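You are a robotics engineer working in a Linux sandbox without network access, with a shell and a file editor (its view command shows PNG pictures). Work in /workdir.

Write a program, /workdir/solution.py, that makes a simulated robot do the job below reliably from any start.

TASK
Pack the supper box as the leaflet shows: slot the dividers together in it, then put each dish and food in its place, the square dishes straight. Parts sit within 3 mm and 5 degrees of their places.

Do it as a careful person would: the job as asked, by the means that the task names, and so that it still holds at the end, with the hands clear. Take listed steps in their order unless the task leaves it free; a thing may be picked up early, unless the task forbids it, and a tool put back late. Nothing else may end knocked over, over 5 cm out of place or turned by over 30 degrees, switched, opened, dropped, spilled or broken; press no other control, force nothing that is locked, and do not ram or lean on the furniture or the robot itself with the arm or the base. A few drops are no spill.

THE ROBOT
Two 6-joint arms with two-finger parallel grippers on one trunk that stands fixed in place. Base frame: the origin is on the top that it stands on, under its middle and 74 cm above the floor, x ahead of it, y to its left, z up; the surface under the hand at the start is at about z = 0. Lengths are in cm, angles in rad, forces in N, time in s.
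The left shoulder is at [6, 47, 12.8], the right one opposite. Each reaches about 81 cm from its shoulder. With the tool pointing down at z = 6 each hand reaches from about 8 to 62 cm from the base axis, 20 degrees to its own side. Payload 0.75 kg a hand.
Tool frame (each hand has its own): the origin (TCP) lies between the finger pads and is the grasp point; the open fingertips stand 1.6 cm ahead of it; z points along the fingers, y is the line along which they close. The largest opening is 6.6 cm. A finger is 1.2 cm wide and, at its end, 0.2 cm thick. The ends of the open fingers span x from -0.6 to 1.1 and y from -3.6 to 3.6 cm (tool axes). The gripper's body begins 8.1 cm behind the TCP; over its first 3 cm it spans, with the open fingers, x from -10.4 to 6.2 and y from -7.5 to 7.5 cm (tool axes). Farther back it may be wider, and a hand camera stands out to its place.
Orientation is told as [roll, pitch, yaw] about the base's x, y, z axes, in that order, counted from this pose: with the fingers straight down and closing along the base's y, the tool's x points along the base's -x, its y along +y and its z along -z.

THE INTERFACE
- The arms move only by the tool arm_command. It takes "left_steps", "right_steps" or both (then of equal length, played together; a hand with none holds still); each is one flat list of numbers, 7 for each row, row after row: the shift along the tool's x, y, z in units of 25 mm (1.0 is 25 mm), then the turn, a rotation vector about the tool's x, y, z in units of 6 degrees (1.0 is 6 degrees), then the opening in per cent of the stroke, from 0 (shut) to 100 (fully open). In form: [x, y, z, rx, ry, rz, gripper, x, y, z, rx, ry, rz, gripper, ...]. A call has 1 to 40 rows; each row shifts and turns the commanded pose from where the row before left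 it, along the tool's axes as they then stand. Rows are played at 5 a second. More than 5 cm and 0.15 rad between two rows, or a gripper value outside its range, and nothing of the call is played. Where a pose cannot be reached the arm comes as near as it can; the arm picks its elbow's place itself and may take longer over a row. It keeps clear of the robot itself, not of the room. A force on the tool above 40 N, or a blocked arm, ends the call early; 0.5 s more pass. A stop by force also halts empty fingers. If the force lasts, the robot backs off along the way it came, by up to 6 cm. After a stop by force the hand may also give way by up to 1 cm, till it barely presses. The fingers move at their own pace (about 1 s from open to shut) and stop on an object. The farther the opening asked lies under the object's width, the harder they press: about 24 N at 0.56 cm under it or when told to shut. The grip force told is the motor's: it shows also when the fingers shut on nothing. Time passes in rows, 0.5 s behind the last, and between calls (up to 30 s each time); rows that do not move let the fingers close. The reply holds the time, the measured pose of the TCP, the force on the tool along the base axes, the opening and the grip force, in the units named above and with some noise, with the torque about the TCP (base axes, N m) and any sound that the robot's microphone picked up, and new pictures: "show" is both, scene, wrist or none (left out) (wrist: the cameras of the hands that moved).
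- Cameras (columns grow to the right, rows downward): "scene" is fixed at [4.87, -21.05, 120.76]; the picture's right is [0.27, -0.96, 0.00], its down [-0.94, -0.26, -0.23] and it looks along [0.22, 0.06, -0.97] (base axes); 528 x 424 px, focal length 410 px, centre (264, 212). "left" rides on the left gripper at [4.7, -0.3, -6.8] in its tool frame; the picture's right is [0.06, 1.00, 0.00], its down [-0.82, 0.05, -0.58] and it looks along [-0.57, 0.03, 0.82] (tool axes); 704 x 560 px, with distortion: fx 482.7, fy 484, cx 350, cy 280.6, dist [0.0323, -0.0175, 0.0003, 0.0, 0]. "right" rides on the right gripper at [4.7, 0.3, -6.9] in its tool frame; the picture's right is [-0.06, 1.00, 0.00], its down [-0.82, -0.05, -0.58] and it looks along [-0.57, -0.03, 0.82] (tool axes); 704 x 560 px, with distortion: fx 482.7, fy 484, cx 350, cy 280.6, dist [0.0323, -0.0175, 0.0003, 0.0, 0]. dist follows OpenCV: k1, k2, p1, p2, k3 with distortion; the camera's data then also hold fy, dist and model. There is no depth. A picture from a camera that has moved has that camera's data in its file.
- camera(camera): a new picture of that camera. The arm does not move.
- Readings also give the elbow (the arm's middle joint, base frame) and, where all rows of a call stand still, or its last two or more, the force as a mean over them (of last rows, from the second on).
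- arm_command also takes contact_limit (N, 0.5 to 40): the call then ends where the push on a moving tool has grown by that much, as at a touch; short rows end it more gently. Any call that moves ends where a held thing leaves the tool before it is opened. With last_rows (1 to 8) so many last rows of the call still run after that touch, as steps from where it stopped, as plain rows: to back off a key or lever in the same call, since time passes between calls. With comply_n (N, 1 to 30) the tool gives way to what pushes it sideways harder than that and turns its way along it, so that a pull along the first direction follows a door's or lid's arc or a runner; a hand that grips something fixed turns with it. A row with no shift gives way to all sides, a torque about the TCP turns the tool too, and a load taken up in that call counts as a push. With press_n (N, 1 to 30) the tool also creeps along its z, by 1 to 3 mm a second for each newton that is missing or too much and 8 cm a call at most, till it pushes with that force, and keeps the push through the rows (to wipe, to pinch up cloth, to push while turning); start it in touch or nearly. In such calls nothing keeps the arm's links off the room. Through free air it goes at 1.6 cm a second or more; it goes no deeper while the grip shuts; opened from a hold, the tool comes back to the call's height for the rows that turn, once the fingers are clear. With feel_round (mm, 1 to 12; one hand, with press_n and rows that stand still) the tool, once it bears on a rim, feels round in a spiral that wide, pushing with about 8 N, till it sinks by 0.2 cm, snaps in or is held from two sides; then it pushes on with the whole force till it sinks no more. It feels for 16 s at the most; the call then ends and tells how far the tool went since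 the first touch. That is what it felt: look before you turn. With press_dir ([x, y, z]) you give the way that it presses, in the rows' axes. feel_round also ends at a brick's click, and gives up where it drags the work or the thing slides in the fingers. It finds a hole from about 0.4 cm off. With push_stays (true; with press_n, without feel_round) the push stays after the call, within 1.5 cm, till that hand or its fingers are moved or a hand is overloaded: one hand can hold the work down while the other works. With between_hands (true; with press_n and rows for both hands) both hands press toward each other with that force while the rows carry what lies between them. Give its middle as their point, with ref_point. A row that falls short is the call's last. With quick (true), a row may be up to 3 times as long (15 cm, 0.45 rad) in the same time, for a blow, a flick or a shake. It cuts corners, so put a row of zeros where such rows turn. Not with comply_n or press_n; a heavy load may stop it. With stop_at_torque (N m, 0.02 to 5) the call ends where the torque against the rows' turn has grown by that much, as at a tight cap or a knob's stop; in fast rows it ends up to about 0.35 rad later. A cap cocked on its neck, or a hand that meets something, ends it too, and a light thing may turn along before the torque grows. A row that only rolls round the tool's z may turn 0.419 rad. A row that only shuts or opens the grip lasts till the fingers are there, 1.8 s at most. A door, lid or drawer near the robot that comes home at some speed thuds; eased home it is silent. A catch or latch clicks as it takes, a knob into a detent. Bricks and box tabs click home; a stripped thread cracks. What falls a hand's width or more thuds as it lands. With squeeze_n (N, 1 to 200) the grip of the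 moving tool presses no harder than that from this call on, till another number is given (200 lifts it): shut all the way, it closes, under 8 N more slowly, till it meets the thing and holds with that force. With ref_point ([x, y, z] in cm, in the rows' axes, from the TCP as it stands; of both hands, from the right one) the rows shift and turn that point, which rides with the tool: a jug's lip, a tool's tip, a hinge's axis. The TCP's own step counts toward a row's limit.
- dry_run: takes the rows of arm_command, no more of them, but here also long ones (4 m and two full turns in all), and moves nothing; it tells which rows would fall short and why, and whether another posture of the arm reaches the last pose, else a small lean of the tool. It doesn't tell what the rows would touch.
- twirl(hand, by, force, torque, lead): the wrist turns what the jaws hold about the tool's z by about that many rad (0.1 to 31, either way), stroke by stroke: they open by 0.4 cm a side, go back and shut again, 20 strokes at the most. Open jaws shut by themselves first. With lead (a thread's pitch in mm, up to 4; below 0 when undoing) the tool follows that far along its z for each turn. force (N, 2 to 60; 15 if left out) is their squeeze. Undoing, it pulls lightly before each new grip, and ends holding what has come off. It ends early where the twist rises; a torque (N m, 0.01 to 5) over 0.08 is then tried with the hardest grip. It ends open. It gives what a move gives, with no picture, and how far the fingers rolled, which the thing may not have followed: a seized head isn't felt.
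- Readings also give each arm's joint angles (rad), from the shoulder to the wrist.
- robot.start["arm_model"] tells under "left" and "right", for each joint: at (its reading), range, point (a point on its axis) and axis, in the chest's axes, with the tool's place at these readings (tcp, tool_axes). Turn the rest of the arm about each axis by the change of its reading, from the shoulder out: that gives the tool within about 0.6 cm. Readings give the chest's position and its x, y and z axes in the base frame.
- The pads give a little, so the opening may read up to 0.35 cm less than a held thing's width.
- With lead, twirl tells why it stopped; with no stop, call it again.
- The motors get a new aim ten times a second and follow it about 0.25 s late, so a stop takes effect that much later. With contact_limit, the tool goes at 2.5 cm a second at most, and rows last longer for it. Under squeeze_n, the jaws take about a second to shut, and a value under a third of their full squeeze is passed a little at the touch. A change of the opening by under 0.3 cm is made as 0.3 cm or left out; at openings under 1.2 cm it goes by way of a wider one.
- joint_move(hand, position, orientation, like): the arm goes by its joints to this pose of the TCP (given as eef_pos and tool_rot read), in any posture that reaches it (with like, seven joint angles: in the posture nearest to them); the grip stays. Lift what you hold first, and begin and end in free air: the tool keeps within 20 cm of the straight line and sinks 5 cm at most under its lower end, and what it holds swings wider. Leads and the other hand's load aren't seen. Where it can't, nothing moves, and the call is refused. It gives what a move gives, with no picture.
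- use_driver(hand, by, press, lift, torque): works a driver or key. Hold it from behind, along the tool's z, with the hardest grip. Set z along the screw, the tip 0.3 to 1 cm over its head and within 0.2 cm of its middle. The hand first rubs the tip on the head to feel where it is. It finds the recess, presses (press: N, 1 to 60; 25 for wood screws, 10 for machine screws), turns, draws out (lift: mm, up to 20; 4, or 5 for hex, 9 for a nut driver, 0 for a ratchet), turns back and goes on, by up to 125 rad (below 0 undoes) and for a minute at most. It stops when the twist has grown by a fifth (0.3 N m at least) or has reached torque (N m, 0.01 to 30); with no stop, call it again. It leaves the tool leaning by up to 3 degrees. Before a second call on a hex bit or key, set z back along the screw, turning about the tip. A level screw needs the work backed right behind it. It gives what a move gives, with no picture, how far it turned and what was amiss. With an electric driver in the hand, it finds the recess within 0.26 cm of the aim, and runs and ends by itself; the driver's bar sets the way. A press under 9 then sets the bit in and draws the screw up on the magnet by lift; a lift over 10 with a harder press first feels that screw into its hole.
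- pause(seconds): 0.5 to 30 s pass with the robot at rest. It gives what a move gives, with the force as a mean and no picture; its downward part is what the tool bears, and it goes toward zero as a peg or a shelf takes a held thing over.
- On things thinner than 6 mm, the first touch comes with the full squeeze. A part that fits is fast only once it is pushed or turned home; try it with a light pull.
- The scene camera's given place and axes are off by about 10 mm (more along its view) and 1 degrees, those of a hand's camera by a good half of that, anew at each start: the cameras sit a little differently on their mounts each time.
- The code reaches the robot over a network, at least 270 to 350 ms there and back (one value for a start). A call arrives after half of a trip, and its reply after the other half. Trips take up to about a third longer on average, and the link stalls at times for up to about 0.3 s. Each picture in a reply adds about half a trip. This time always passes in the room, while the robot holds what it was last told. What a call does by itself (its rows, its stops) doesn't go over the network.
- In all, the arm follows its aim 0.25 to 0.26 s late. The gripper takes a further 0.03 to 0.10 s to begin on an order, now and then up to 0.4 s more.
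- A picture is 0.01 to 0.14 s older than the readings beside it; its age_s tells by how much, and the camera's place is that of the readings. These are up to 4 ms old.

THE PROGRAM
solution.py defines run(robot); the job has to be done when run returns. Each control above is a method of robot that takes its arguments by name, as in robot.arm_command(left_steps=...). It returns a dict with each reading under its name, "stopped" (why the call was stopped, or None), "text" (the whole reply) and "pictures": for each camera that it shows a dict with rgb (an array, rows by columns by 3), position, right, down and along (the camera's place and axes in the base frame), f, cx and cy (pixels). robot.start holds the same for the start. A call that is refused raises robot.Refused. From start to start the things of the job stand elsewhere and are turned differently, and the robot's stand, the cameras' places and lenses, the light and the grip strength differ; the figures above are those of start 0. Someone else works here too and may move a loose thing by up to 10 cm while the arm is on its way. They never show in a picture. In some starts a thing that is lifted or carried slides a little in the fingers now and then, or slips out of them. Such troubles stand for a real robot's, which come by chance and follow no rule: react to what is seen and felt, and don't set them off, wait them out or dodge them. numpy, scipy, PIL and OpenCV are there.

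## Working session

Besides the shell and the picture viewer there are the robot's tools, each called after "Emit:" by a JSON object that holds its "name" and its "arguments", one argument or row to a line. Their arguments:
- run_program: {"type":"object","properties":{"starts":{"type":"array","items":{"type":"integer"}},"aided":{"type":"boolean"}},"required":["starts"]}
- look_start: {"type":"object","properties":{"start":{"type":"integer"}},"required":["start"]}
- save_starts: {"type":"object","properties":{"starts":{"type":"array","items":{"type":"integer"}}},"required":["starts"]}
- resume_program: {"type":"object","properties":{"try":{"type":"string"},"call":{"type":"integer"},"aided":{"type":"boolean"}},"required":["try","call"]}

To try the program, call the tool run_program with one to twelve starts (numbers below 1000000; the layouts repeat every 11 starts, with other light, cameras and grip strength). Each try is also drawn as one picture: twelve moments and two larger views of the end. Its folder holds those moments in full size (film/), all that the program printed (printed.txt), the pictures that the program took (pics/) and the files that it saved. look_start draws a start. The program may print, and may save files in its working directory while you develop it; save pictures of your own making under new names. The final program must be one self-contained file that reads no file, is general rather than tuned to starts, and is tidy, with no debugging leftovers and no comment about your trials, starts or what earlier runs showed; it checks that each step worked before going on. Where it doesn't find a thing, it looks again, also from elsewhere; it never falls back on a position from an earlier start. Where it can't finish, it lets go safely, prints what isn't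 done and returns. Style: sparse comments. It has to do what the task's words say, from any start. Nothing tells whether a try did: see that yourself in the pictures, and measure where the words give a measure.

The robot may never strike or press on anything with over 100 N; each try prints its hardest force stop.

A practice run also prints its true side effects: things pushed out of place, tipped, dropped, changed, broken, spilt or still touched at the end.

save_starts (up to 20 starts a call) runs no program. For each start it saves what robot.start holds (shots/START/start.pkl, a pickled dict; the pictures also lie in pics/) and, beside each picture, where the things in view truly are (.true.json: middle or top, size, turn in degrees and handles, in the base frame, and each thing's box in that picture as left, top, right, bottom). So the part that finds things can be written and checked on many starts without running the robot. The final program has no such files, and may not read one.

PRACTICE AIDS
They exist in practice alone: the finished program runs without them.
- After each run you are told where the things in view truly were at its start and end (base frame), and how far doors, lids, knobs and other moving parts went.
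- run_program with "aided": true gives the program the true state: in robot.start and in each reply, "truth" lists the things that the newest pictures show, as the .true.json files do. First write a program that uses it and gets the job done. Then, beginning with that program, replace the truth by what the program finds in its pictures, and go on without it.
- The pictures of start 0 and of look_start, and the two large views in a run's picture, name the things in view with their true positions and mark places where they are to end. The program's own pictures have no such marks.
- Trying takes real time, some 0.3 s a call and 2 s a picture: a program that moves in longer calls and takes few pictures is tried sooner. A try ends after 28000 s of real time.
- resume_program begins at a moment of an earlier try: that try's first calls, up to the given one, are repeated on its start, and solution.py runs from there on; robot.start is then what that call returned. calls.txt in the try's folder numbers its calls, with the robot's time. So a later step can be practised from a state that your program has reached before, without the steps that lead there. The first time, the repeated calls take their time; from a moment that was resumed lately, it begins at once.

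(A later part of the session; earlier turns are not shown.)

```bash
cd /workdir && cat src/10_geometry.py src/30_view.py; cat dev/off.py dev/boxmoves.py
```

```text
"""Packs the supper box: dividers, then dishes, then foods, as the leaflet shows.

Each arm first calibrates its joints and its camera on the rim of the box. Things are then
found by colour, located by fitting their outlines, and checked after they are put down.
Lengths are in cm, angles in rad, poses are 4 x 4 matrices; the table top is z = 0.
"""
import functools
import itertools
from dataclasses import dataclass, field

import cv2
import numpy as np
from scipy.spatial.transform import Rotation

DEG = np.pi / 180
X, Y, Z = range(3)


class Trouble(Exception):
    """A step did not work out."""


# ---------------------------------------------------------------- geometry

def first(pair):
    return pair[0]


def shift(x=0.0, y=0.0, z=0.0):
    pose = np.eye(4)
    pose[:3, 3] = x, y, z
    return pose


def turn(axis, angle):
    """Rotation about a coordinate axis, for one angle or an array of them."""
    i, j = (axis + 1) % 3, (axis + 2) % 3
    pose = np.zeros(np.shape(angle) + (4, 4))
    pose[..., axis, axis] = pose[..., 3, 3] = 1
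    pose[..., i, i] = pose[..., j, j] = np.cos(angle)
    pose[..., j, i] = np.sin(angle)
    pose[..., i, j] = -pose[..., j, i]
    return pose


def motion(step):
    """The pose of a shift and a rotation vector."""
    pose = shift(*step[:3])
    pose[:3, :3] = cv2.Rodrigues(np.array(step[3:], float))[0]
    return pose


def jumbled(poses, spread, random):
    """The poses, each shifted and turned at random along its own axes."""
    steps = random.normal(size=(len(poses), 6)) * spread
    poses = poses @ turn(Z, steps[:, 5]) @ turn(Y, steps[:, 4]) @ turn(X, steps[:, 3])
    poses[:, :3, 3] = moved(poses, steps[:, None, :3])[:, 0]
    return poses


def inverse(pose):
    return np.linalg.inv(pose)


def offset(start, end):
    """The shift and rotation vector that lead from start to end, in the axes of start."""
    step = inverse(start) @ end
    return np.r_[step[:3, 3], Rotation.from_matrix(step[:3, :3]).as_rotvec()]


def moved(pose, points):
    return points @ np.swapaxes(pose[..., :3, :3], -1, -2) + pose[..., None, :3, 3]


def flat(x, y, yaw, z=0.0):
    return shift(x, y, z) @ turn(Z, yaw)


def heading(pose):
    return np.arctan2(pose[1, 0], pose[0, 0])


def level(pose):
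    return flat(*pose[:2, 3], heading(pose))


def righted(pose):
    return flat(*pose[:2, 3], heading(pose), pose[2, 3])


def lean(pose):
    return np.arccos(np.clip(pose[2, 2], -1, 1))


def length(vectors):
    return np.linalg.norm(vectors, axis=-1)


def unit(vectors):
    return vectors / np.maximum(length(vectors), 1e-9)[..., None]


def grid(*axes):
    return np.array(list(itertools.product(*axes)), float)


def corners(size):
    return grid(*[(-s / 2, s / 2) for s in size])


def carried(pose, blocks):
    return [(pose @ at, half) for at, half in blocks]


def block(x, y, z, *half):
    """A box from its middle and three half sizes, or an upright cylinder from a radius and a half height."""
    return shift(x, y, z), np.array(half, float)


def distance_to(blocks, centres, radii=0.0):
    """The least distance of each set of balls from the blocks."""
    least = np.full(centres.shape[:-2], np.inf)
    for pose, half in blocks:
        local = np.abs(moved(inverse(pose), centres))
        beyond = (local if len(half) == 3 else np.stack([length(local[..., :2]), local[..., 2]], -1)) - half
        least = np.minimum(least, (length(np.maximum(beyond, 0)) + np.minimum(beyond.max(-1), 0) - radii).min(-1))
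    return least


def blocked(blocks, eyes, points):
    """For each eye and point, whether a block lies between them."""
    hit = np.zeros(np.broadcast_shapes(eyes.shape, points.shape)[:-1], bool)
    for pose, half in blocks:
        half = half if len(half) == 3 else half[[0, 0, 1]] * [0.9, 0.9, 1]
        start, end = moved(inverse(pose), eyes), moved(inverse(pose), points)
        times = (np.array([-half, half]).reshape(2, *[1] * hit.ndim, 3) - start) / (end - start + 1e-9)
        hit |= np.maximum(times.min(0).max(-1), 0) < np.minimum(times.max(0).min(-1), 0.99)
    return hit


def robust_fit(misses, start, spread, tolerance, rounds=5):
    """Gauss-Newton with Cauchy weights and a prior of the given widths about zero."""
    values = np.array(start, float)
    for _ in range(rounds):
        errors = misses(values)
        slopes = np.array([misses(values + step) - errors for step in np.diag(spread) * 1e-4]) * 1e4
        weighted = slopes / (tolerance ** 2 + errors ** 2)
        values -= spread * np.linalg.solve(weighted @ slopes.T + np.eye(len(values)),
                                           weighted @ errors + values / spread)
    return values


# ---------------------------------------------------------------- pictures

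BRIGHTER, LESS_RED, REDDER = np.full(3, 1 / 3), np.array([-1.0, 1, 0]), np.array([0.7, 0, 0])
MAP_CELL = 0.5
MAP = np.dstack(np.meshgrid(np.arange(-3, 73, MAP_CELL), np.arange(-74, 54, MAP_CELL), [0]))


@functools.lru_cache(60)
def tint(view, colour):
    """How well each pixel fits a range of hue, saturation, value and chroma, from 0 to 1."""
    smooth = cv2.GaussianBlur(view.rgb * np.float32(view.arm.gain), (0, 0), 1.2)
    hue, saturation, value = cv2.split(cv2.cvtColor(smooth, cv2.COLOR_RGB2HSV))
    fit, channels = 1, ((hue + 60) % 360 - 60, saturation, value, saturation * value)
    for channel, (low, high), soft in zip(channels, colour, (3, 0.08, 0.2, 0.12)):
        fit = fit * np.clip(0.5 + np.minimum(channel - low, high - channel) / soft, 0, 1)
    return fit


def project(lens, points):
    return points[..., :2] / np.maximum(points[..., 2:], 0.3) * lens.diagonal()[:2] + lens[:2, 2]


def sample(image, pixels):
    if not pixels.size:
        return np.zeros(pixels.shape[:2] + image.shape[2:])
    pixels = pixels.astype(np.float32)
    return cv2.remap(image, pixels[..., 0], pixels[..., 1], cv2.INTER_LINEAR, borderMode=cv2.BORDER_REPLICATE)


def fill(mask, pixels, value=1):
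    cv2.fillConvexPoly(mask, cv2.convexHull(np.clip(np.round(pixels), -9999, 9999).astype(np.int32)), value)


def draw_fingers(mask, lens, tool, opening):
    """Marks the fingers of a gripper whose tool frame is given in the camera's frame."""
    for side, depths in itertools.product((1, -1), ((0, 5.2), (5.2, 7.2))):
        fill(mask, project(lens, moved(tool, finger_points(opening, [side], depths))))


def finger_mask(arm, opening, margin):
    mask = np.zeros(arm.size[::-1], np.uint8)
    draw_fingers(mask, arm.lens, inverse(arm.mount), opening)
    mask[[0, -1]] = mask[:, [0, -1]] = 1
    return cv2.dilate(mask, np.ones((2 * margin + 1,) * 2, np.uint8))


def marked(mask, pixels):
    column, row = np.moveaxis(np.clip(pixels, 0, np.array(mask.shape[::-1]) - 1).astype(int), -1, 0)
    return mask[row, column] > 0


def view_weight(rays):
    """Higher for rays to a camera that is near and overhead."""
    return 40 * np.maximum(rays[..., 2], 0) / (rays ** 2).sum(-1) * np.minimum(40 / length(rays), 1)


def peak(values):
    """Where each row is highest, between its samples, and how high."""
    rows, best = np.arange(len(values)), values[:, 1:-1].argmax(1) + 1
    before, top, after = (values[rows, best + k] for k in (-1, 0, 1))
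    return best + np.clip((before - after) / np.minimum(2 * (before - 2 * top + after), -1e-9), -0.5, 0.5), top


def strokes(segments, spacing):
    """Points and directions along segments (start, end, colour weights of the edge)."""
    points, tangents, weights = [], [], []
    for start, end, weight in segments:
        run = np.subtract(end, start)
        count = int(length(run) / spacing) + 1
        points.append(start + (np.arange(count)[:, None] + 0.5) / count * run)
        tangents.append(np.tile(unit(run), (count, 1)))
        weights.append(np.tile(weight, (count, 1)))
    return np.vstack(points), np.vstack(tangents), np.vstack(weights)


@dataclass
class Matches:
    """Points of a model and the edges found for them in a picture."""
    lens: np.ndarray
    points: np.ndarray
    pixels: np.ndarray
    normals: np.ndarray
    sought: int

    def misses(self, pose):
        return ((project(self.lens, moved(pose, self.points)) - self.pixels) * self.normals).sum(1)


class View:
    """An undistorted picture of a hand camera."""

    def __init__(self, arm, rgb):
        self.arm, self.joints, self.opening, self.lens = arm, arm.joints, arm.opening, arm.lens
        self.rgb = cv2.remap(rgb, *arm.undistortion, cv2.INTER_CUBIC, borderMode=cv2.BORDER_REPLICATE)
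        self.correction, self.mate = np.eye(4), None
        self.hide()

    @property
    def camera(self):
        return self.correction @ self.arm.tool(self.joints) @ self.arm.mount

    def hide(self, other=None):
        """Masks the camera's own fingers and, if the other arm is given, both arms; mate is that arm's joints."""
        self.hidden = finger_mask(self.arm, self.opening, 6)
        if other:
            back, mask = inverse(self.camera), np.zeros_like(self.hidden)
            draw_fingers(mask, self.lens, back @ other.tool(self.mate), other.opening)
            centres, radii = (np.concatenate([theirs, own[-12:]])
                              for theirs, own in zip(other.balls(self.mate), self.arm.balls(self.joints)))
            for centre, radius in zip(moved(back, centres), radii):
                if radius and centre[2] > radius:
                    fill(mask, project(self.lens, centre + corners([1.7 * radius] * 3)))
            self.hidden |= cv2.dilate(mask, np.ones((9, 9), np.uint8))

    def cover(self, blocks):
        for pose, half in blocks:
            mask = np.zeros_like(self.hidden)
            fill(mask, self.pixels(moved(pose, corners(2 * half))))
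            self.hidden |= cv2.dilate(mask, np.ones((5, 5), np.uint8))

    def pixels(self, points):
        return project(self.lens, moved(inverse(self.camera), points))

    def sees(self, points):
        return ~marked(self.hidden, self.pixels(points)) & (moved(inverse(self.camera), points)[..., 2] > 3)

    def weight(self, points):
        return view_weight(self.camera[:3, 3] - points)

    def from_above(self, image, height):
        """The image laid on a level plane, and where that plane is seen."""
        points = MAP + [0, 0, height]
        seen = self.sees(points)
        return sample(np.float32(image), self.pixels(points)) * seen, seen

    def match(self, pose, points, tangents, reach, strength, masked=True):
        """Seeks edges across the outline of a model whose pose is given in the camera's frame.

        strength rates the places on lines that run outward across it; an edge rates over 1."""
        pixels = project(self.lens, moved(pose, points))
        along = unit(project(self.lens, moved(pose, points + 0.01 * tangents)) - pixels)
        normals = along[:, ::-1] * [1, -1]
        lines = pixels[:, None] + np.arange(-reach - 1.5, reach + 1.6, 0.5)[:, None] * normals[:, None]
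        colours = np.mean([sample(self.rgb, lines + k * along[:, None]) for k in (-1.5, -0.5, 0.5, 1.5)], 0)
        rating = strength(lines, colours)
        sought = (moved(pose, points)[:, 2] > 2) & (pixels > 5).all(1) & (pixels < np.subtract(self.arm.size, 6)).all(1)
        if masked:
            rating[marked(self.hidden, lines[:, 2:-2])] = 0
            sought &= ~marked(self.hidden, pixels)
        place, top = peak(rating)
        good = sought & (top > 1)
        found = pixels + (place[:, None] / 2 - reach - 0.5) * normals
        return Matches(self.lens, points[good], found[good], normals[good], sought.sum())

    def match_segments(self, pose, segments, spacing, reach, blocks=(), masked=True):
        """Matches straight edges (start, end, the colour weights that rise across it)."""
        outline = strokes(segments, spacing)
        points, tangents, weights = (part[~blocked(blocks, inverse(pose)[None, :3, 3], outline[0])] for part in outline)

        def strength(_, colours):
            signal = ((102 * (colours / 255) ** 2.2 if reach <= 6 else colours / 8) * weights[:, None]).sum(2)
            return signal[:, 4:] - signal[:, :-4]

        return self.match(pose, points, tangents, reach, strength, masked)


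def refine(pose, spread, reaches, eyes, seek, play=0.0, frame=np.eye(4)):
    """Fits a pose to edges. eyes are (view, camera pose), spread the prior's widths along the axes of frame.

    Each camera may be off by play. Returns the pose, the share of the sought points that lie
    on an edge, and the matches."""
    spread = np.maximum(np.r_[spread, np.tile([play, play, 2 * play], len(eyes) * (play > 0))], 1e-5)
    backs, values = [inverse(camera) for _, camera in eyes], np.zeros(len(spread))
    centre = shift(*(pose - frame)[:3, 3]) @ frame
    attitude = inverse(centre) @ pose

    def seen(v):
        trial = centre @ motion(v[:6]) @ attitude
        return [shift(*v[6 + 3 * k:9 + 3 * k]) @ back @ trial for k, back in enumerate(backs)]

    def misses(v):
        return np.concatenate([m.misses(at) for m, at in zip(matches, seen(v))])

    for reach in reaches:
        matches = [seek(view, at, reach) for (view, _), at in zip(eyes, seen(values))]
        values = robust_fit(misses, values, spread, max(reach / 4, 0.8), 4)
    share = (np.abs(misses(values)) < 1.4).sum() / max(sum(m.sought for m in matches), 20)
    return centre @ motion(values[:6]) @ attitude, share, matches


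def rectangles(chart, size, rim, steps, count):
    """The level poses at which a rectangle is most filled, and its surround least, in a chart."""
    radius = int((length(np.array(size)) / 2 + rim) / MAP_CELL)
    points = np.dstack(np.meshgrid(*[np.arange(-radius, radius + 1) * MAP_CELL] * 2))
    scores = []
    for yaw in np.arange(steps) * np.pi / steps:
        beyond = (np.abs(points @ turn(Z, yaw)[:2, :2]) - np.array(size) / 2).max(2)
        inside, around = beyond < 0, (beyond > rim / 3) & (beyond < rim)
        kernel = np.float32(inside / inside.sum() - around / around.sum())
        scores.append(cv2.filter2D(np.float32(chart), -1, kernel, borderType=cv2.BORDER_CONSTANT))
    best, poses = np.max(scores, 0), []
    for _ in range(count):
        row, column = np.unravel_index(best.argmax(), best.shape)
        poses.append(flat(*MAP[row, column, :2], np.argmax([score[row, column] for score in scores]) * np.pi / steps))
        best[(np.abs(moved(inverse(poses[-1]), MAP)[..., :2]) < np.array(size) / 2 + rim).all(2)] = -9
    return poses
"""offline: rebuild a Packer at a checkpoint of a run"""
import sys,os,pickle,glob,time
os.environ['OMP_NUM_THREADS']='1'
sys.path.insert(0,'/workdir/dev')
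import harness,sol,show
from sol import *
from rec import load,unpack
from mont import mont
class Run:
    def __init__(s,name):
        s.dir=glob.glob('/workdir/runs/%s*'%name)[0]; s.L=load(s.dir+'/rec.pkl')
        n=int(open(s.dir+'/log.txt').readline().split()[0]); s.base=n if 'calibrated' not in open(s.dir+'/log.txt').read() else 0
        s.cks=sorted(int(os.path.basename(f)[:-4]) for f in glob.glob(s.dir+'/ck/*.pkl'))
    def reply(s,n): return unpack(s.L[n-s.base][2])
    def packer(s,n):
        class R: start=pickle.load(open(s.dir+'/start.pkl','rb'))
        p=Packer(R); harness.restore(p,pickle.load(open(s.dir+'/ck/%d.pkl'%max([k for k in s.cks if k<=n] or s.cks[:1]),'rb')))
        for a in p.arms: a.read(s.L[n-s.base][2])
        return p
    def view(s,p,n):
        r=s.reply(n); name=list(r['pictures'])[0]; arm=p.arms[name=='right']
        for a in p.arms: a.read(r)
        v=View(arm,r['pictures'][name]['rgb']); v.mate=p.other(arm).joints; v.hide(p.other(arm)); v.n=n; v.truth=r.get('truth'); return v
    def shots(s,n,count): return [k for k in range(s.base+1,n+1) if s.L[k-s.base][2]['pictures']][-count:]
def stock_views(R):
    n=int([l for l in open(R.dir+'/log.txt') if ' calibrated ' in l][-1].split()[0]); p=R.packer(R.cks[0])
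    V=[R.view(p,k) for k in R.shots(n,99)]
    T={}
    for r in R.L[:n+1]:
        for t in r[2].get('truth') or []: T[t['name']]=t
    return p,V,T
class _A: size=(704,560)
class V(View):
    camera=None
    def __init__(s,d): s.rgb,h,s.camera,s.lens,g=d; s.hidden=h.copy(); s.arm=_A(); s.arm.gain=g
KIND={k.name:k for k in harness.NAMES}
np.set_printoptions(precision=2,suppress=True,linewidth=200)
import sys,glob,numpy as np
sys.path.insert(0,'/workdir/dev')
from rec import load
for d in sorted(glob.glob('/workdir/runs/%s_*'%sys.argv[1])):
    L=load(d+'/rec.pkl'); log=open(d+'/log.txt').read().splitlines(); last=None; out=[]
    for n,r in enumerate(L):
        B=[t for t in r[2].get('truth') or [] if t['name']=='lacquer supper box']
        if B:
            b=np.r_[B[0]['centre'],B[0]['yaw']/6]
            if last is not None and np.linalg.norm(b-last)>float(sys.argv[2]):
                prev=[l for l in log if int(l.split()[0])<n and l.split()[3] not in('swing','anchor','step','trim','settle')][-1].split()
                out.append('  %d d%s after %s'%(n,np.round(b-last,1),' '.join(prev[:1]+prev[3:7])))
            last=b
    if out: print(d[-7:],*out[:7],sep='\n')
```

```bash
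cd /workdir && ls runs | grep ^052; python3 dev/boxmoves.py 052 0.7; R=$(ls -d runs/052_*69); awk '$1>=515 && $1<=552' $R/log.txt | grep -vE " (swing|trim|settle|step) " | awk '{$2="";$3="";print}' | cut -c1-170; R=$(ls -d runs/052_*70); echo; awk '$1>=470 && $1<=530' $R/log.txt | grep -vE " (swing|trim|settle|step) " | awk '{$2="";$3="";print}' | cut -c1-170
```

```text
052_start66
052_start67
052_start68
052_start69
052_start70
052_start71
052_start72
052_start73
052_start74
052_start75
052_start76
start69
  547 d[0.1 0.1 1.6 0.2] after 546 gripped 0.54 0.60 [-0.08
  548 d[-3.8 -4.7 -1.6 -1.2] after 547 deliver short divider right
start70
  501 d[0.2 0.5 1.7 0.2] after 500 gripped 3.48 3.60 [-0.02
  502 d[-0.2  4.1 -1.7  2.5] after 501 meeting 0.60 4.55 [
start72
  467 d[-1.1 -0.3  0.5  0.2] after 465 PRINT Packing the short
  469 d[-4.1 10.5  0.4 -2. ] after 467 meeting 5.25 1.05 [43.39
start76
  34 d[-5.3 -0.3  0.  -0.2] after 33 choose long divider 8.50
516   take short divider 0.96 1.00 <47.92 16.92 2.44 y-96.1 t10.1> [-0. -0. -0.08 0.01 0. -0. ] TRUE d[ 0.08 0.04 -0.04] y-0.5 t11
519   gripped 0.54 0.60 [-0.06 -0. 0.12 -0.01 -0. -0. ]
520   deliver short divider left 1.57 0.32
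521   DROP short divider <35.81 -8.52 10.10 y-108.0 t4.5>
522   PRINT Packing the short divider: dropped.
526   anchor 0.62 316 [ 0.07 -0.07 0.27] [-1.12 -0.12 -0.14]
528   anchor 0.93 145 [0.04 0.05 0.12] [ 0.12 -0.18 0.1 ]
530   anchor 0.95 233 [-0.02 0.01 0.07] [-0.12 -0.18 0. ]
530   examine short divider 0.80 <36.45 -7.03 5.71 y-107.5 t4.1> TRUE d[0.13 0.02 0.19] y-1.1 t4
532   anchor 0.88 166 [-0.01 0. 0.05] [ 0.29 0.06 -0.08]
534   anchor 0.95 152 [-0.08 0.03 0.05] [ 0.14 -0. 0.11]
536   anchor 0.92 192 [-0.1 -0.02 0.04] [-0.17 -0.13 -0.02]
536   examine short divider 0.99 <36.49 -7.06 5.80 y-108.0 t3.4> TRUE d[ 0.11 -0.06 0.1 ] y-0.5 t4
536   miss short divider [-9.38 2.11 3.4 ] [-3.25 -0.96 0.52] 0
536   choose short divider 3.62 0.46 right 3.39 [-0. 0. 0.] 0.60
540   anchor 0.95 110 [-0.15 -0.06 -0.15] [ 0.14 -0.2 0.1 ]
542   take short divider 0.98 1.00 <36.56 -7.00 5.59 y-108.0 t3.4> [ 0. -0.17 -0.02 0. -0. -0. ] TRUE d[ 0.19 -0.05 0.31] y-0.5 t4
546   gripped 0.54 0.60 [-0.08 0.2 0.23 0. 0. -0. ]
547   deliver short divider right 0.83 0.35

470   anchor 0.75 258 [ 0.01 -0.01 0.04] [ 0.24 -0.04 -0.03]
472   anchor 0.63 276 [-0.06 -0.03 0.05] [ 0.31 -0.21 0.01]
472   examine short divider 0.90 <30.89 -11.91 6.00 y-109.5 t0.3> TRUE d[-0.08 -0. 0. ] y0.5 t0
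472   miss short divider [ 0.12 -0.01 3.6 ] [-0.32 0.04 0.53] 2
472   seat -0.05 3.60
472   over 0.70 right 0.00 <-4.60 -0.05 4.20 y180.0 t180.0>
476   anchor 0.61 444 [-0.05 -0.01 0.05] [ 0.27 -0.08 0.03]
479   press 10 [ 0.01 0.02 -0. ] 0.30 1.40 13.40
480   press 14 [-0.02 0.04 -0. ] 1.10 0.60 15.00
481   press 18 [-0.07 0.04 -0.03] -0.40 1.10 17.40
482   press 22 [-0.09 0.04 -0.05] 1.10 1.80 24.60
483   press 26 [-0.08 0.04 -0.06] 0.80 1.30 29.70
485   anchor 0.73 338 [0.05 0.06 0.07] [ 0.17 -0.15 0.13]
487   anchor 0.82 333 [-0.04 0.05 0.03] [ 0.18 0.02 -0.12]
489   anchor 0.66 259 [-0.07 0.06 0.05] [ 0.22 -0.08 0.15]
489   examine short divider 0.89 <29.17 -11.06 4.64 y69.8 t87.6> TRUE d[-0.05 0.04 -0.04] y0.2 t87
489   miss short divider [0.06 1.9 2.24] [-87.6 0.26 -0.12] 3
489   choose short divider 13.64 15.77 left 30.18 [ 6.05 -0.09 0. ] 3.60
494   anchor 0.61 221 [ 0.02 -0.16 0.12] [-0.22 -0.15 -0.22]
496   take short divider 1.00 1.00 <29.18 -10.99 4.73 y69.6 t87.3> [-0. 0.01 0.02 0. 0. -0. ] TRUE d[-0.17 0.01 -0.13] y0.5 t87
500   gripped 3.48 3.60 [-0.02 0.09 -0.02 0. 0. -0. ]
501   deliver short divider left inf -1.00
501   meeting 0.60 4.55 [ 31.28 -10.36 24.36] 41.85
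508   watch short divider 0.22 <32.00 -10.76 25.07 y141.6 t40.3> [-1.28 0.26 0.14] [ 0.54 0.28 -1.92] TRUE d[ 2.09 8.1 -1.97] y-56.6 t39
513   take short divider 0.35 1.00 <31.50 -9.25 25.74 y138.1 t41.5> [ 0. -0.64 -0.2 -0.03 0.05 -0.07] TRUE d[ 0.2 9. -2.44] y-53.0 t39
513   PRINT Packing the short divider: the short divider was not where it had been.
514   deliver short divider left inf -1.00
514   meeting 0.63 4.55 [40.67 1.87 17.15] 31.26
522   watch short divider 0.17 <40.77 1.54 17.53 y126.1 t34.2> [-0.42 -0.43 -0.26] [-3.66 2.69 2.11] TRUE d[-4.02 8.19 -2.33] y-59.0 t29
527   take short divider 0.25 1.00 <39.77 1.48 17.43 y122.7 t30.5> [ 0.04 0.36 -0.06 -0. 0.02 -0.05] TRUE d[-4.98 7.07 -2.13] y-55.7 t29
527   PRINT Packing the short divider: the short divider was not where it had been.
528   deliver short divider left inf -1.00
528   meeting 0.56 4.05 [30.15 -7.31 26.95] 22.61
```

```bash
cd /workdir && ls runs/052_start69/ov | tail -20 | tr '\n' ' '; ls runs/052_start70/ov | tail -20| tr '\n' ' '; cat dev/mont.py; python3 - <<'E'
import cv2,numpy as np
a=[cv2.imread('/workdir/runs/052_start69/ov/536_examine.jpg'),cv2.imread('/workdir/runs/052_start70/ov/489_examine.jpg')]
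w=min(i.shape[1] for i in a); cv2.imwrite('/workdir/w/a.jpg',np.vstack([cv2.resize(i,(w,int(i.shape[0]*w/i.shape[1]))) for i in a]))
E
```

```text
504_examine.jpg 511_examine.jpg 516_take.jpg 530_examine.jpg 536_examine.jpg 542_take.jpg 572_watch.jpg 588_watch.jpg 604_watch.jpg 626_examine.jpg 648_examine.jpg 655_examine.jpg 660_take.jpg 673_examine.jpg 679_take.jpg 694_watch.jpg 706_watch.jpg 718_watch.jpg 739_examine.jpg 765_examine.jpg 368_watch.jpg 376_watch.jpg 395_watch.jpg 426_watch.jpg 442_examine.jpg 448_examine.jpg 455_examine.jpg 472_examine.jpg 489_examine.jpg 496_take.jpg 508_watch.jpg 513_take.jpg 522_watch.jpg 527_take.jpg 536_watch.jpg 541_take.jpg 550_watch.jpg 555_take.jpg 564_watch.jpg 569_take.jpg import sys,cv2,numpy as np,os
def mont(files,out,cols=3,scale=1.0,rot=False):
    ims=[]
    for f in files:
        im=cv2.imread(f) if isinstance(f,str) else f
        if rot: im=im[::-1,::-1].copy()
        if scale!=1: im=cv2.resize(im,None,fx=scale,fy=scale,interpolation=cv2.INTER_AREA if scale<1 else cv2.INTER_CUBIC)
        if isinstance(f,str): cv2.putText(im,os.path.basename(f)[:-4],(4,16),0,.5,(0,255,0),1)
        ims.append(im)
    H=max(i.shape[0] for i in ims);W=max(i.shape[1] for i in ims)
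    rows=(len(ims)+cols-1)//cols
    o=np.zeros((rows*H,cols*W,3),np.uint8)
    for k,im in enumerate(ims): o[k//cols*H:k//cols*H+im.shape[0],k%cols*W:k%cols*W+im.shape[1]]=im
    cv2.imwrite(out,o)
if __name__=='__main__':
    mont(sys.argv[4:],sys.argv[1],int(sys.argv[2]),float(sys.argv[3].rstrip('r')),sys.argv[3].endswith('r'))
```

View /workdir/w/a.jpg

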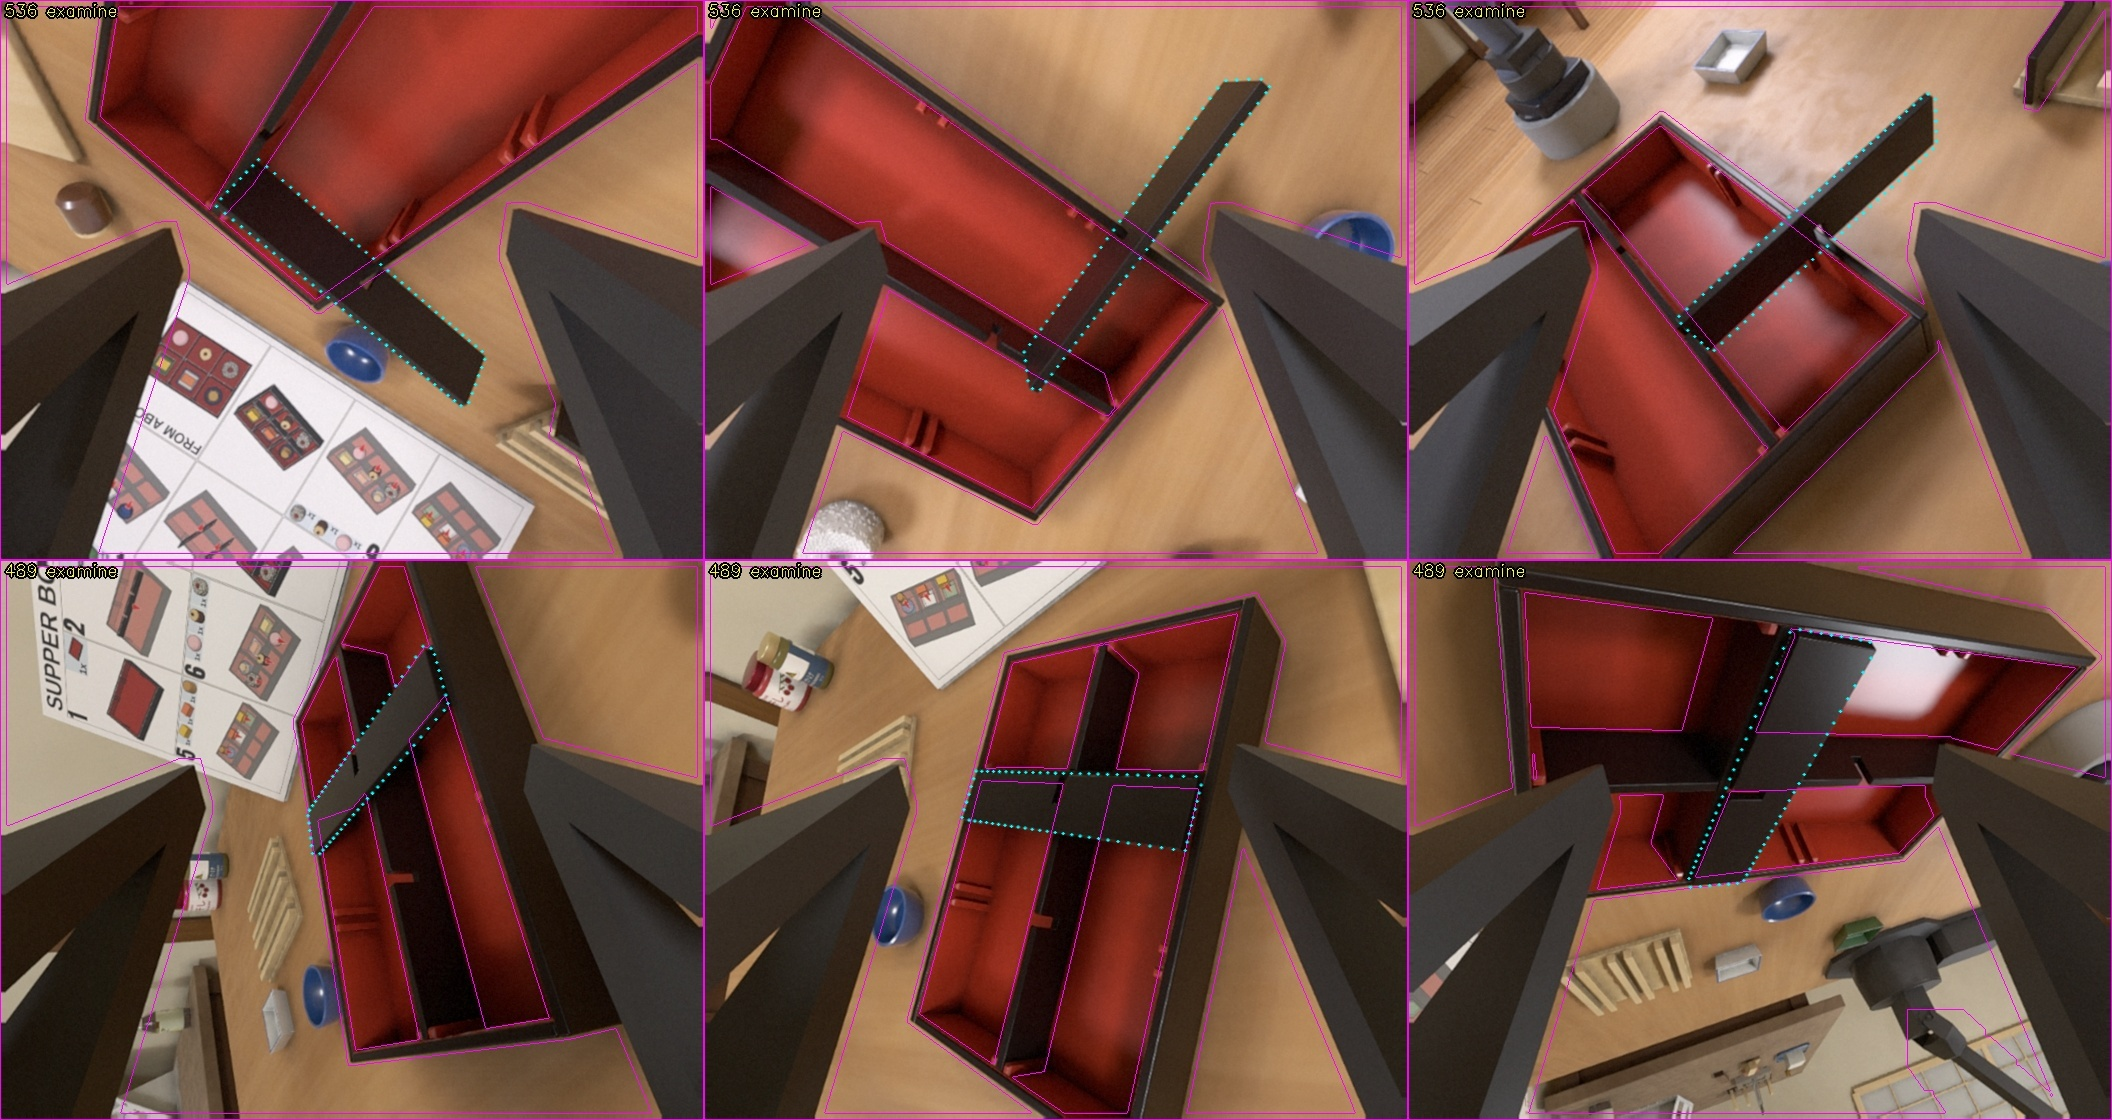

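```bash
cd /workdir && v(){ awk -v a=$2 -v b=$3 '$1>=a && $1<=b' runs/052_start$1/log.txt | grep -vE " (swing|trim|settle|step|anchor) " | awk '{$2="";$3="";print}' | cut -c1-170; echo; }; v 72 395 470; v 76 0 40; v 69 0 250 | head -50; v 70 225 250; python3 - <<'E'
import cv2,numpy as np,glob
f=[sorted(glob.glob('/workdir/runs/052_start72/ov/46*_watch.jpg'))[-1],sorted(glob.glob('/workdir/runs/052_start76/ov/03*_examine.jpg'))[0]]
print(f)
a=[cv2.imread(x) for x in f]
w=1800; cv2.imwrite('/workdir/w/a.jpg',np.vstack([cv2.resize(i,(w,int(i.shape[0]*w/i.shape[1]))) for i in a]))
E
```

```text
401   watch short divider 0.94 2 5 <34.31 -1.88 5.83 y-172.4 t3.8> [[-0.18 0.1 0.66] [-0.21 -0.03 -0.5 ]] TRUE d[-0.02 -0.03 -0.03] y-0.9 t176
401   ends after [[-9. 0.14 0.44] [ 8.76 0.1 -0.72]] [False True]
402   over 14.60 left 30.00 <13.80 -5.00 4.40 y180.0 t150.0>
409   press 10 [ 0.01 -0. 0. ] -3.50 3.80 7.30
410   press 14 [ 0.01 0. -0.02] -3.40 3.50 12.50
411   press 18 [ 0.02 0.04 -0.05] -1.90 1.80 15.80
412   press 22 [ 0. 0.05 -0.07] -1.20 2.70 20.50
413   press 26 [ 0.03 0.16 -0.15] -1.40 2.70 25.40
415   deliver short divider right 0.36 0.60
430   watch short divider 0.91 2 5 <34.64 -2.37 9.49 y8.2 t2.4> [[-0.01 -0.16 0.21] [-0.02 -0.04 -0.36]] TRUE d[-0.2 0.06 0.11] y-0.5 t178
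440   watch short divider 0.70 2 4 <34.12 -1.87 6.69 y7.7 t1.2> [[-0.05 0.08 -0.13] [-0.05 0.04 0.06]] TRUE d[-0.16 0.01 0.01] y0.0 t179
452   ends before [[-8.9 0.04 0.71] [ 8.9 -0.01 0.91]]
465   watch short divider 0.90 2 5 <34.28 -1.88 5.81 y8.0 t4.0> [[-0.04 -0.22 0.67] [-0.08 -0.11 -0.57]] TRUE d[ 0.06 0.01 -0.01] y-0.3 t176
465   PRINT Packing the short divider: the short divider is upside down.
467   deliver short divider right inf -1.00
467   meeting 5.25 1.05 [43.39 14.98 28.84] 90.51

0   calibrated <31.80 -14.71 0.00 y147.7 t0.0>
7   examine long divider 0.97 <43.66 16.36 2.48 y-104.8 t0.3> TRUE d[-0.09 0.08 -0.08] y-0.5 t0
7   miss long divider [-6.58 32.6 0.08] [ 0.31 -0.2 -72.52] 0
7   choose long divider 2.40 4.69 left 39.98 [ 0.45 -0. 0.16] 0.60
12   take long divider 0.85 1.00 <43.67 16.36 2.48 y-104.9 t0.1> [-0. 0. -0. -0. 0. -0.] TRUE d[-0.09 0.08 -0.08] y-0.4 t0
17   gripped 0.52 0.60 [-0.1 0.03 0.17 0.01 0. -0. ]
18   deliver long divider left 0.77 3.17
19   DROP long divider <29.39 8.53 21.40 y31.4 t44.0>
20   PRINT Packing the long divider: dropped.
27   examine long divider 0.87 <27.70 2.36 2.09 y-18.6 t97.1> TRUE d[-0.06 0.15 0.01] y-0.7 t96
33   examine long divider 0.92 <27.72 2.38 2.10 y161.5 t96.6> TRUE d[ 0.07 -0.12 0. ] y-0.8 t96
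33   miss long divider [ 12.58 -12.26 -0.3 ] [-95.18 -16.78 4.51] 0
33   choose long divider 8.50 10.74 left 33.59 [ 5.9 0.11 -0. ] 3.60
38   take long divider 0.99 1.00 <27.86 2.33 2.05 y161.4 t96.8> [-0.16 0.03 0.01 -0. 0. 0. ] TRUE d[-4.42 -2. 0.05] y0.3 t96

0   calibrated <27.14 -13.80 0.00 y161.5 t0.0>
7   examine long divider 0.95 <52.13 16.56 2.48 y-95.6 t0.6> TRUE d[-0.04 -0.04 -0.08] y0.0 t0
7   miss long divider [14.04 36.72 0.08] [ 0.5 -0.36 -77.05] 0
7   choose long divider 2.98 inf left 49.97 [0.54 0. 0.25] 0.60
12   take long divider 0.85 1.00 <52.15 16.56 2.48 y-95.7 t0.2> [ 0. 0.02 0. -0.01 -0. -0. ] TRUE d[-0.04 -0.05 -0.08] y0.2 t0
15   gripped 0.53 0.60 [ 0.08 -0.03 0.11 0. -0. 0.01]
16   deliver long divider left 0.62 3.36
17   DROP long divider <46.39 14.69 12.01 y-95.3 t11.8>
18   PRINT Packing the long divider: dropped.
25   examine long divider 0.00 <46.55 15.00 1.60 y-95.0 t0.7> TRUE d[-0.09 -0.75 0.1 ] y-1.5 t58
46   examine long divider 0 <46.15 15.22 1.81 y-95.1 t70.8> TRUE d[ 0.09 -0.33 -0.11] y-1.4 t58
63   PRINT Packing the long divider: the long divider was not found.
80   examine long divider 0 <45.95 15.12 1.73 y84.3 t51.6> TRUE d[ 0.01 0.15 -0.03] y-0.8 t58
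86   examine long divider 0 <45.96 15.12 1.72 y-95.7 t52.2> TRUE d[-0.02 -0.15 -0.02] y-0.8 t58
103   PRINT Packing the long divider: the long divider was not found.
131   PRINT Packing the long divider: the long divider was not found.
159   PRINT Packing the long divider: the long divider was not found.
176   examine long divider 0 <45.88 15.09 1.87 y-95.8 t57.3> TRUE d[-0.06 -0.08 -0.17] y-0.8 t58
182   examine long divider 0 <45.88 15.09 1.87 y84.2 t57.1> TRUE d[ 0.06 0.08 -0.17] y-0.8 t58
199   PRINT Packing the long divider: the long divider was not found.
227   PRINT Packing the long divider: the long divider was not found.

229   examine short divider 0.79 <30.75 -12.14 3.61 y-110.0 t3.2> TRUE d[-0.42 0.02 -0.01] y-0.1 t3
229   miss short divider [ 0.36 -0.06 1.21] [1.65 2.79 0.03] 0
229   seat -3.20 1.53
229   over 0.45 right 0.00 <-4.60 -3.20 4.20 y-180.0 t180.0>
236   press 10 [ 0.02 0. -0.05] -1.60 -2.60 3.20
237   press 10 [-0.01 0.02 -0.3 ] 1.30 1.50 3.90
238   press 10 [-0.06 -0.02 -0.57] 1.50 1.60 5.90
239   press 14 [-0.07 0.02 -0.68] 1.50 1.20 5.70
240   press 14 [-0.06 0.04 -1.2 ] 2.00 2.50 8.50
241   press 14 [-0.07 -0.04 -1.48] 0.80 0.90 14.30
242   press 18 [-0.07 -0.03 -1.48] -0.70 -0.30 19.70
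243   press 22 [-0.07 -0.02 -1.48] -0.40 -1.00 23.00
244   press 26 [-0.06 -0.02 -1.5 ] 0.20 0.30 28.10
245   PRINT Packing the short divider: the right arm was stopped (stopped in row 2 (right hand): the force on the tool passed its limit at 40 N (the readings are from aft

['/workdir/runs/052_start72/ov/465_watch.jpg', '/workdir/runs/052_start76/ov/033_examine.jpg']
```

View /workdir/w/a.jpg

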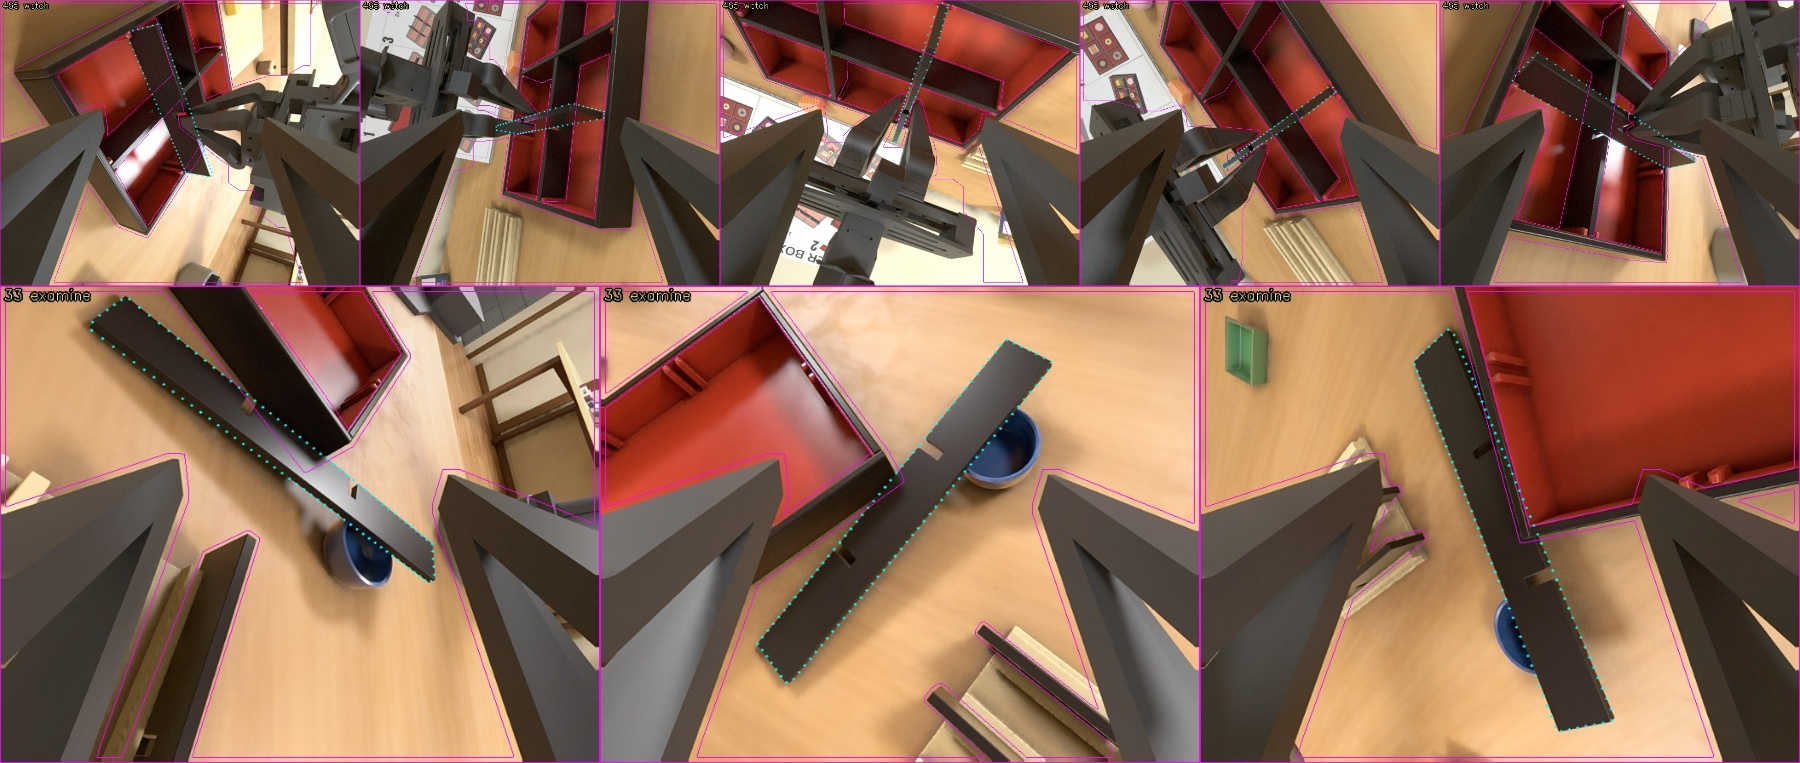

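```bash
cd /workdir && v(){ awk -v a=$2 -v b=$3 '$1>=a && $1<=b' runs/052_start$1/log.txt | grep -vE " (swing|trim|settle|step|anchor|press) " | awk '{$2="";$3="";print}' | cut -c1-170; echo; }; v 72 250 395; python3 dev/boxmoves.py 050 0.7; python3 dev/boxmoves.py 039 0.7;  cat runs/052_start76/printed.txt | tail -5; sed -n 33,37p runs/052_start76/calls.txt | cut -c1-200
```

```text
256   watch short divider 0.84 2 5 <35.61 -10.80 5.69 y-172.4 t0.7> [[-0.14 0.01 -0.01] [-0.14 -0.11 0.01]] TRUE d[ 0.11 0.08 -0.09] y0.0 t1
256   ends after [[-8.92 -0.04 -0.4 ] [ 8.88 -0.05 -0.22]] [ True True]
273   examine short divider 0.74 <35.60 -10.82 4.06 y-172.2 t1.3> TRUE d[ 0.15 -0.04 0.04] y-0.0 t1
273   miss short divider [-0.02 -0.04 1.66] [ 0.13 -1.28 0.04] 0
273   seat 1.77 1.77
273   over 0.03 right 0.00 <-4.60 1.77 4.20 y180.0 t180.0>
296   examine short divider 0.59 <35.19 -10.94 2.45 y-172.2 t0.3> TRUE d[-0.33 -0.03 -0.05] y-0.0 t1
296   miss short divider [ 0.36 -0.03 0.05] [0.29 0.15 0.04] 1
303   examine short divider 0.88 <37.84 4.26 3.67 y94.1 t88.0> TRUE d[ 0.02 -0.05 -0.07] y-0.3 t89
303   miss short divider [4.3 5.48 1.27] [-56.49 -73.34 54.41] 0
303   choose short divider 8.62 13.95 left 22.28 [ 5.9 0.11 -0. ] 3.60
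309   take short divider 1.00 1.00 <37.78 4.21 3.66 y93.9 t88.5> [-0.03 0.01 -0.01 -0.01 0. -0. ] TRUE d[ 0.11 -0.1 -0.06] y-0.1 t89
312   gripped 3.47 3.60 [ 0.12 -0.05 0.23 0.01 0. -0. ]
313   deliver short divider left inf -1.00
313   meeting 0.76 4.17 [19.68 -3.07 15.93] 29.45
314   DROP short divider <30.35 0.75 11.95 y100.9 t63.2>
315   PRINT Packing the short divider: dropped.
322   examine short divider 0.95 <30.06 1.43 3.26 y106.3 t87.4> TRUE d[ 0.13 -0.03 0.04] y-0.6 t92
322   miss short divider [ 3.78 -3.68 0.86] [ 60.51 -68.84 -52.89] 0
322   choose short divider 11.66 13.66 left 15.00 [ 5.92 -0.13 -0. ] 3.60
328   take short divider 0.98 1.00 <30.01 1.38 3.30 y105.9 t87.8> [-0.01 0.02 -0. 0.01 -0.01 -0. ] TRUE d[ 0.17 -0.05 -0. ] y-0.2 t92
331   gripped 3.47 3.60 [-0.07 0.03 0.02 -0. 0. 0. ]
332   deliver short divider left inf -1.00
332   meeting 0.80 3.91 [ 19.93 -16.64 27.26] 37.12
339   watch short divider 0.93 <18.78 -16.59 26.19 y56.9 t38.6> [-0. 0.12 -0.15] [-0.22 -0.44 -0.13] TRUE d[0.11 0.39 0.11] y-0.2 t141
344   take short divider 0.93 1.00 <18.45 -16.27 26.00 y56.9 t37.9> [ 0. 0.27 -0.42 -0.02 -0. -0. ] TRUE d[-0.03 0.03 0.6 ] y-0.2 t141
348   gripped 0.54 0.60 [ 0.02 -0.02 0.2 0.01 -0.01 -0.01]
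350   deliver short divider right 0.87 0.41
364   watch short divider 0.75 2 5 <33.70 -1.62 9.31 y-172.3 t2.4> [[ 0.41 0.02 0.82] [ 0.41 -0.04 0.47]] TRUE d[-0.1 -0.04 0.09] y-0.1 t178
383   watch short divider 0.91 2 5 <34.25 -1.69 6.82 y-172.2 t0.6> [[ 0. -0.04 0.06] [ 0. -0.03 0.04]] TRUE d[-0.08 -0.06 -0.02] y-0.1 t179
390   ends before [[-8.91 0.02 0.82] [ 8.89 0.01 0.77]]

start55
  189 d[ 0.7 -0.2  0.  -0.5] after 188 press 22 [ 0.
  360 d[ 2.5 -0.9  0.  -1.5] after 359 press 22 [ 0.
  457 d[ 0.6 -0.4  0.  -0.3] after 456 press 22 [-0. 0.02
start56
  149 d[ 0.5 -0.4  0.  -0.3] after 148 press 22 [ 0.01
  424 d[0.6 0.9 0.  0.5] after 419 watch long divider 0.57
  425 d[ 0.3 -0.5  2.2  0. ] after 419 watch long divider 0.57
  440 d[-1.1  1.3 -1.2  0. ] after 438 PRINT Packing the long
  443 d[-0.1  0.1 -1.4 -0.2] after 441 PRINT Packing the long
  445 d[-1.8  1.1  0.   0.2] after 443 PRINT Packing the long
  447 d[-1.5  1.1  0.3  0.2] after 445 PRINT Packing the long
start57
  402 d[ 0.7 -1.4  0.  -0.8] after 401 press 22 [ 0.
  812 d[ 0.7 -1.6  0.  -1. ] after 811 press 22 [ 0.
  935 d[-1.4  3.4 -0.6  0. ] after 934 deliver short divider left
  937 d[ 0.5 -0.5  0.   0. ] after 935 PRINT Packing the short
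  1027 d[ 0.5 -1.4  0.  -0.8] after 1026 press 22 [0.03 0.03
  1067 d[0.3 0.2 2.3 0.3] after 1066 ends [[-8.75 0.48 0.15]
  1070 d[-0.3  0.9 -1.1  0. ] after 1069 relay 48 inf
start58
  350 d[ 0.2 -0.3  0.6  0.2] after 349 ends [[ 12.66 0.03
  377 d[-0.1  0.1  1.3  0.2] after 376 ends [[ 13.23 0.3
  378 d[ 0.4  0.1 -0.6  0. ] after 377 deliver long divider left
  380 d[-0.6  0.6 -0.6  0. ] after 377 deliver long divider left
  427 d[ 0.2 -0.2  0.7  0.2] after 426 watch long divider 0.77
  428 d[ 0.   0.1 -0.7 -0.2] after 426 watch long divider 0.77
  430 d[ 0.3 -0.2 -0.8  0.2] after 429 hover 0 [[ 0.03
start59
  880 d[-0.4 -0.7 -0.1 -0.2] after 879 deliver short divider left
  894 d[-0.4 -1.1  0.1 -0.3] after 893 deliver short divider left
  907 d[-0.7 -1.1  0.1 -0.2] after 906 deliver short divider left
  920 d[-0.1 -0.8  0.  -0.3] after 919 deliver short divider left
  933 d[ 0.  -0.9  0.  -0.5] after 932 deliver short divider left
  955 d[ 0.  -0.8  0.  -0.5] after 954 deliver short divider left
  1346 d[-1.1 -0.8  0.   0.7] after 1345 press 22 [-0. -0.01
start60
  381 d[ 1.5 -0.1  0.   0.7] after 380 press 22 [-0.01 -0.01
start61
  147 d[ 1.5 -1.   0.  -1. ] after 146 press 22 [ 0.
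  245 d[ 1.5 -1.2  0.  -1. ] after 244 press 22 [ 0.
  997 d[-0.7 -0.4  0.  -0.5] after 996 press 22 [-0. -0.02
  1116 d[0.8 0.4 0.  0.5] after 1115 press 22 [-0.02 -0.01
  1290 d[-1.4 -0.7  0.  -1. ] after 1289 press 22 [ 0.
  1793 d[-1.  -0.3  0.  -0.5] after 1792 press 22 [-0.03 -0.
start62
  143 d[-0.2 -1.   0.   0.3] after 142 press 22 [-0. -0.02
  181 d[ 0.8 -1.1  0.  -0.8] after 180 press 22 [-0.01 -0.02
  232 d[ 0.5 -0.8  0.  -0.5] after 231 press 22 [ 0.
start64
  251 d[-0.2 -0.9  0.   0.5] after 250 press 22 [0. 0.01
  508 d[ 0.5 -0.6  0.  -0.3] after 507 press 22 [0.03 0.02
33 92.7 s arm_command
34 101.2 s arm_command
35 103.6 s arm_command
36 105.8 s arm_command
37 108.1 s arm_command
```

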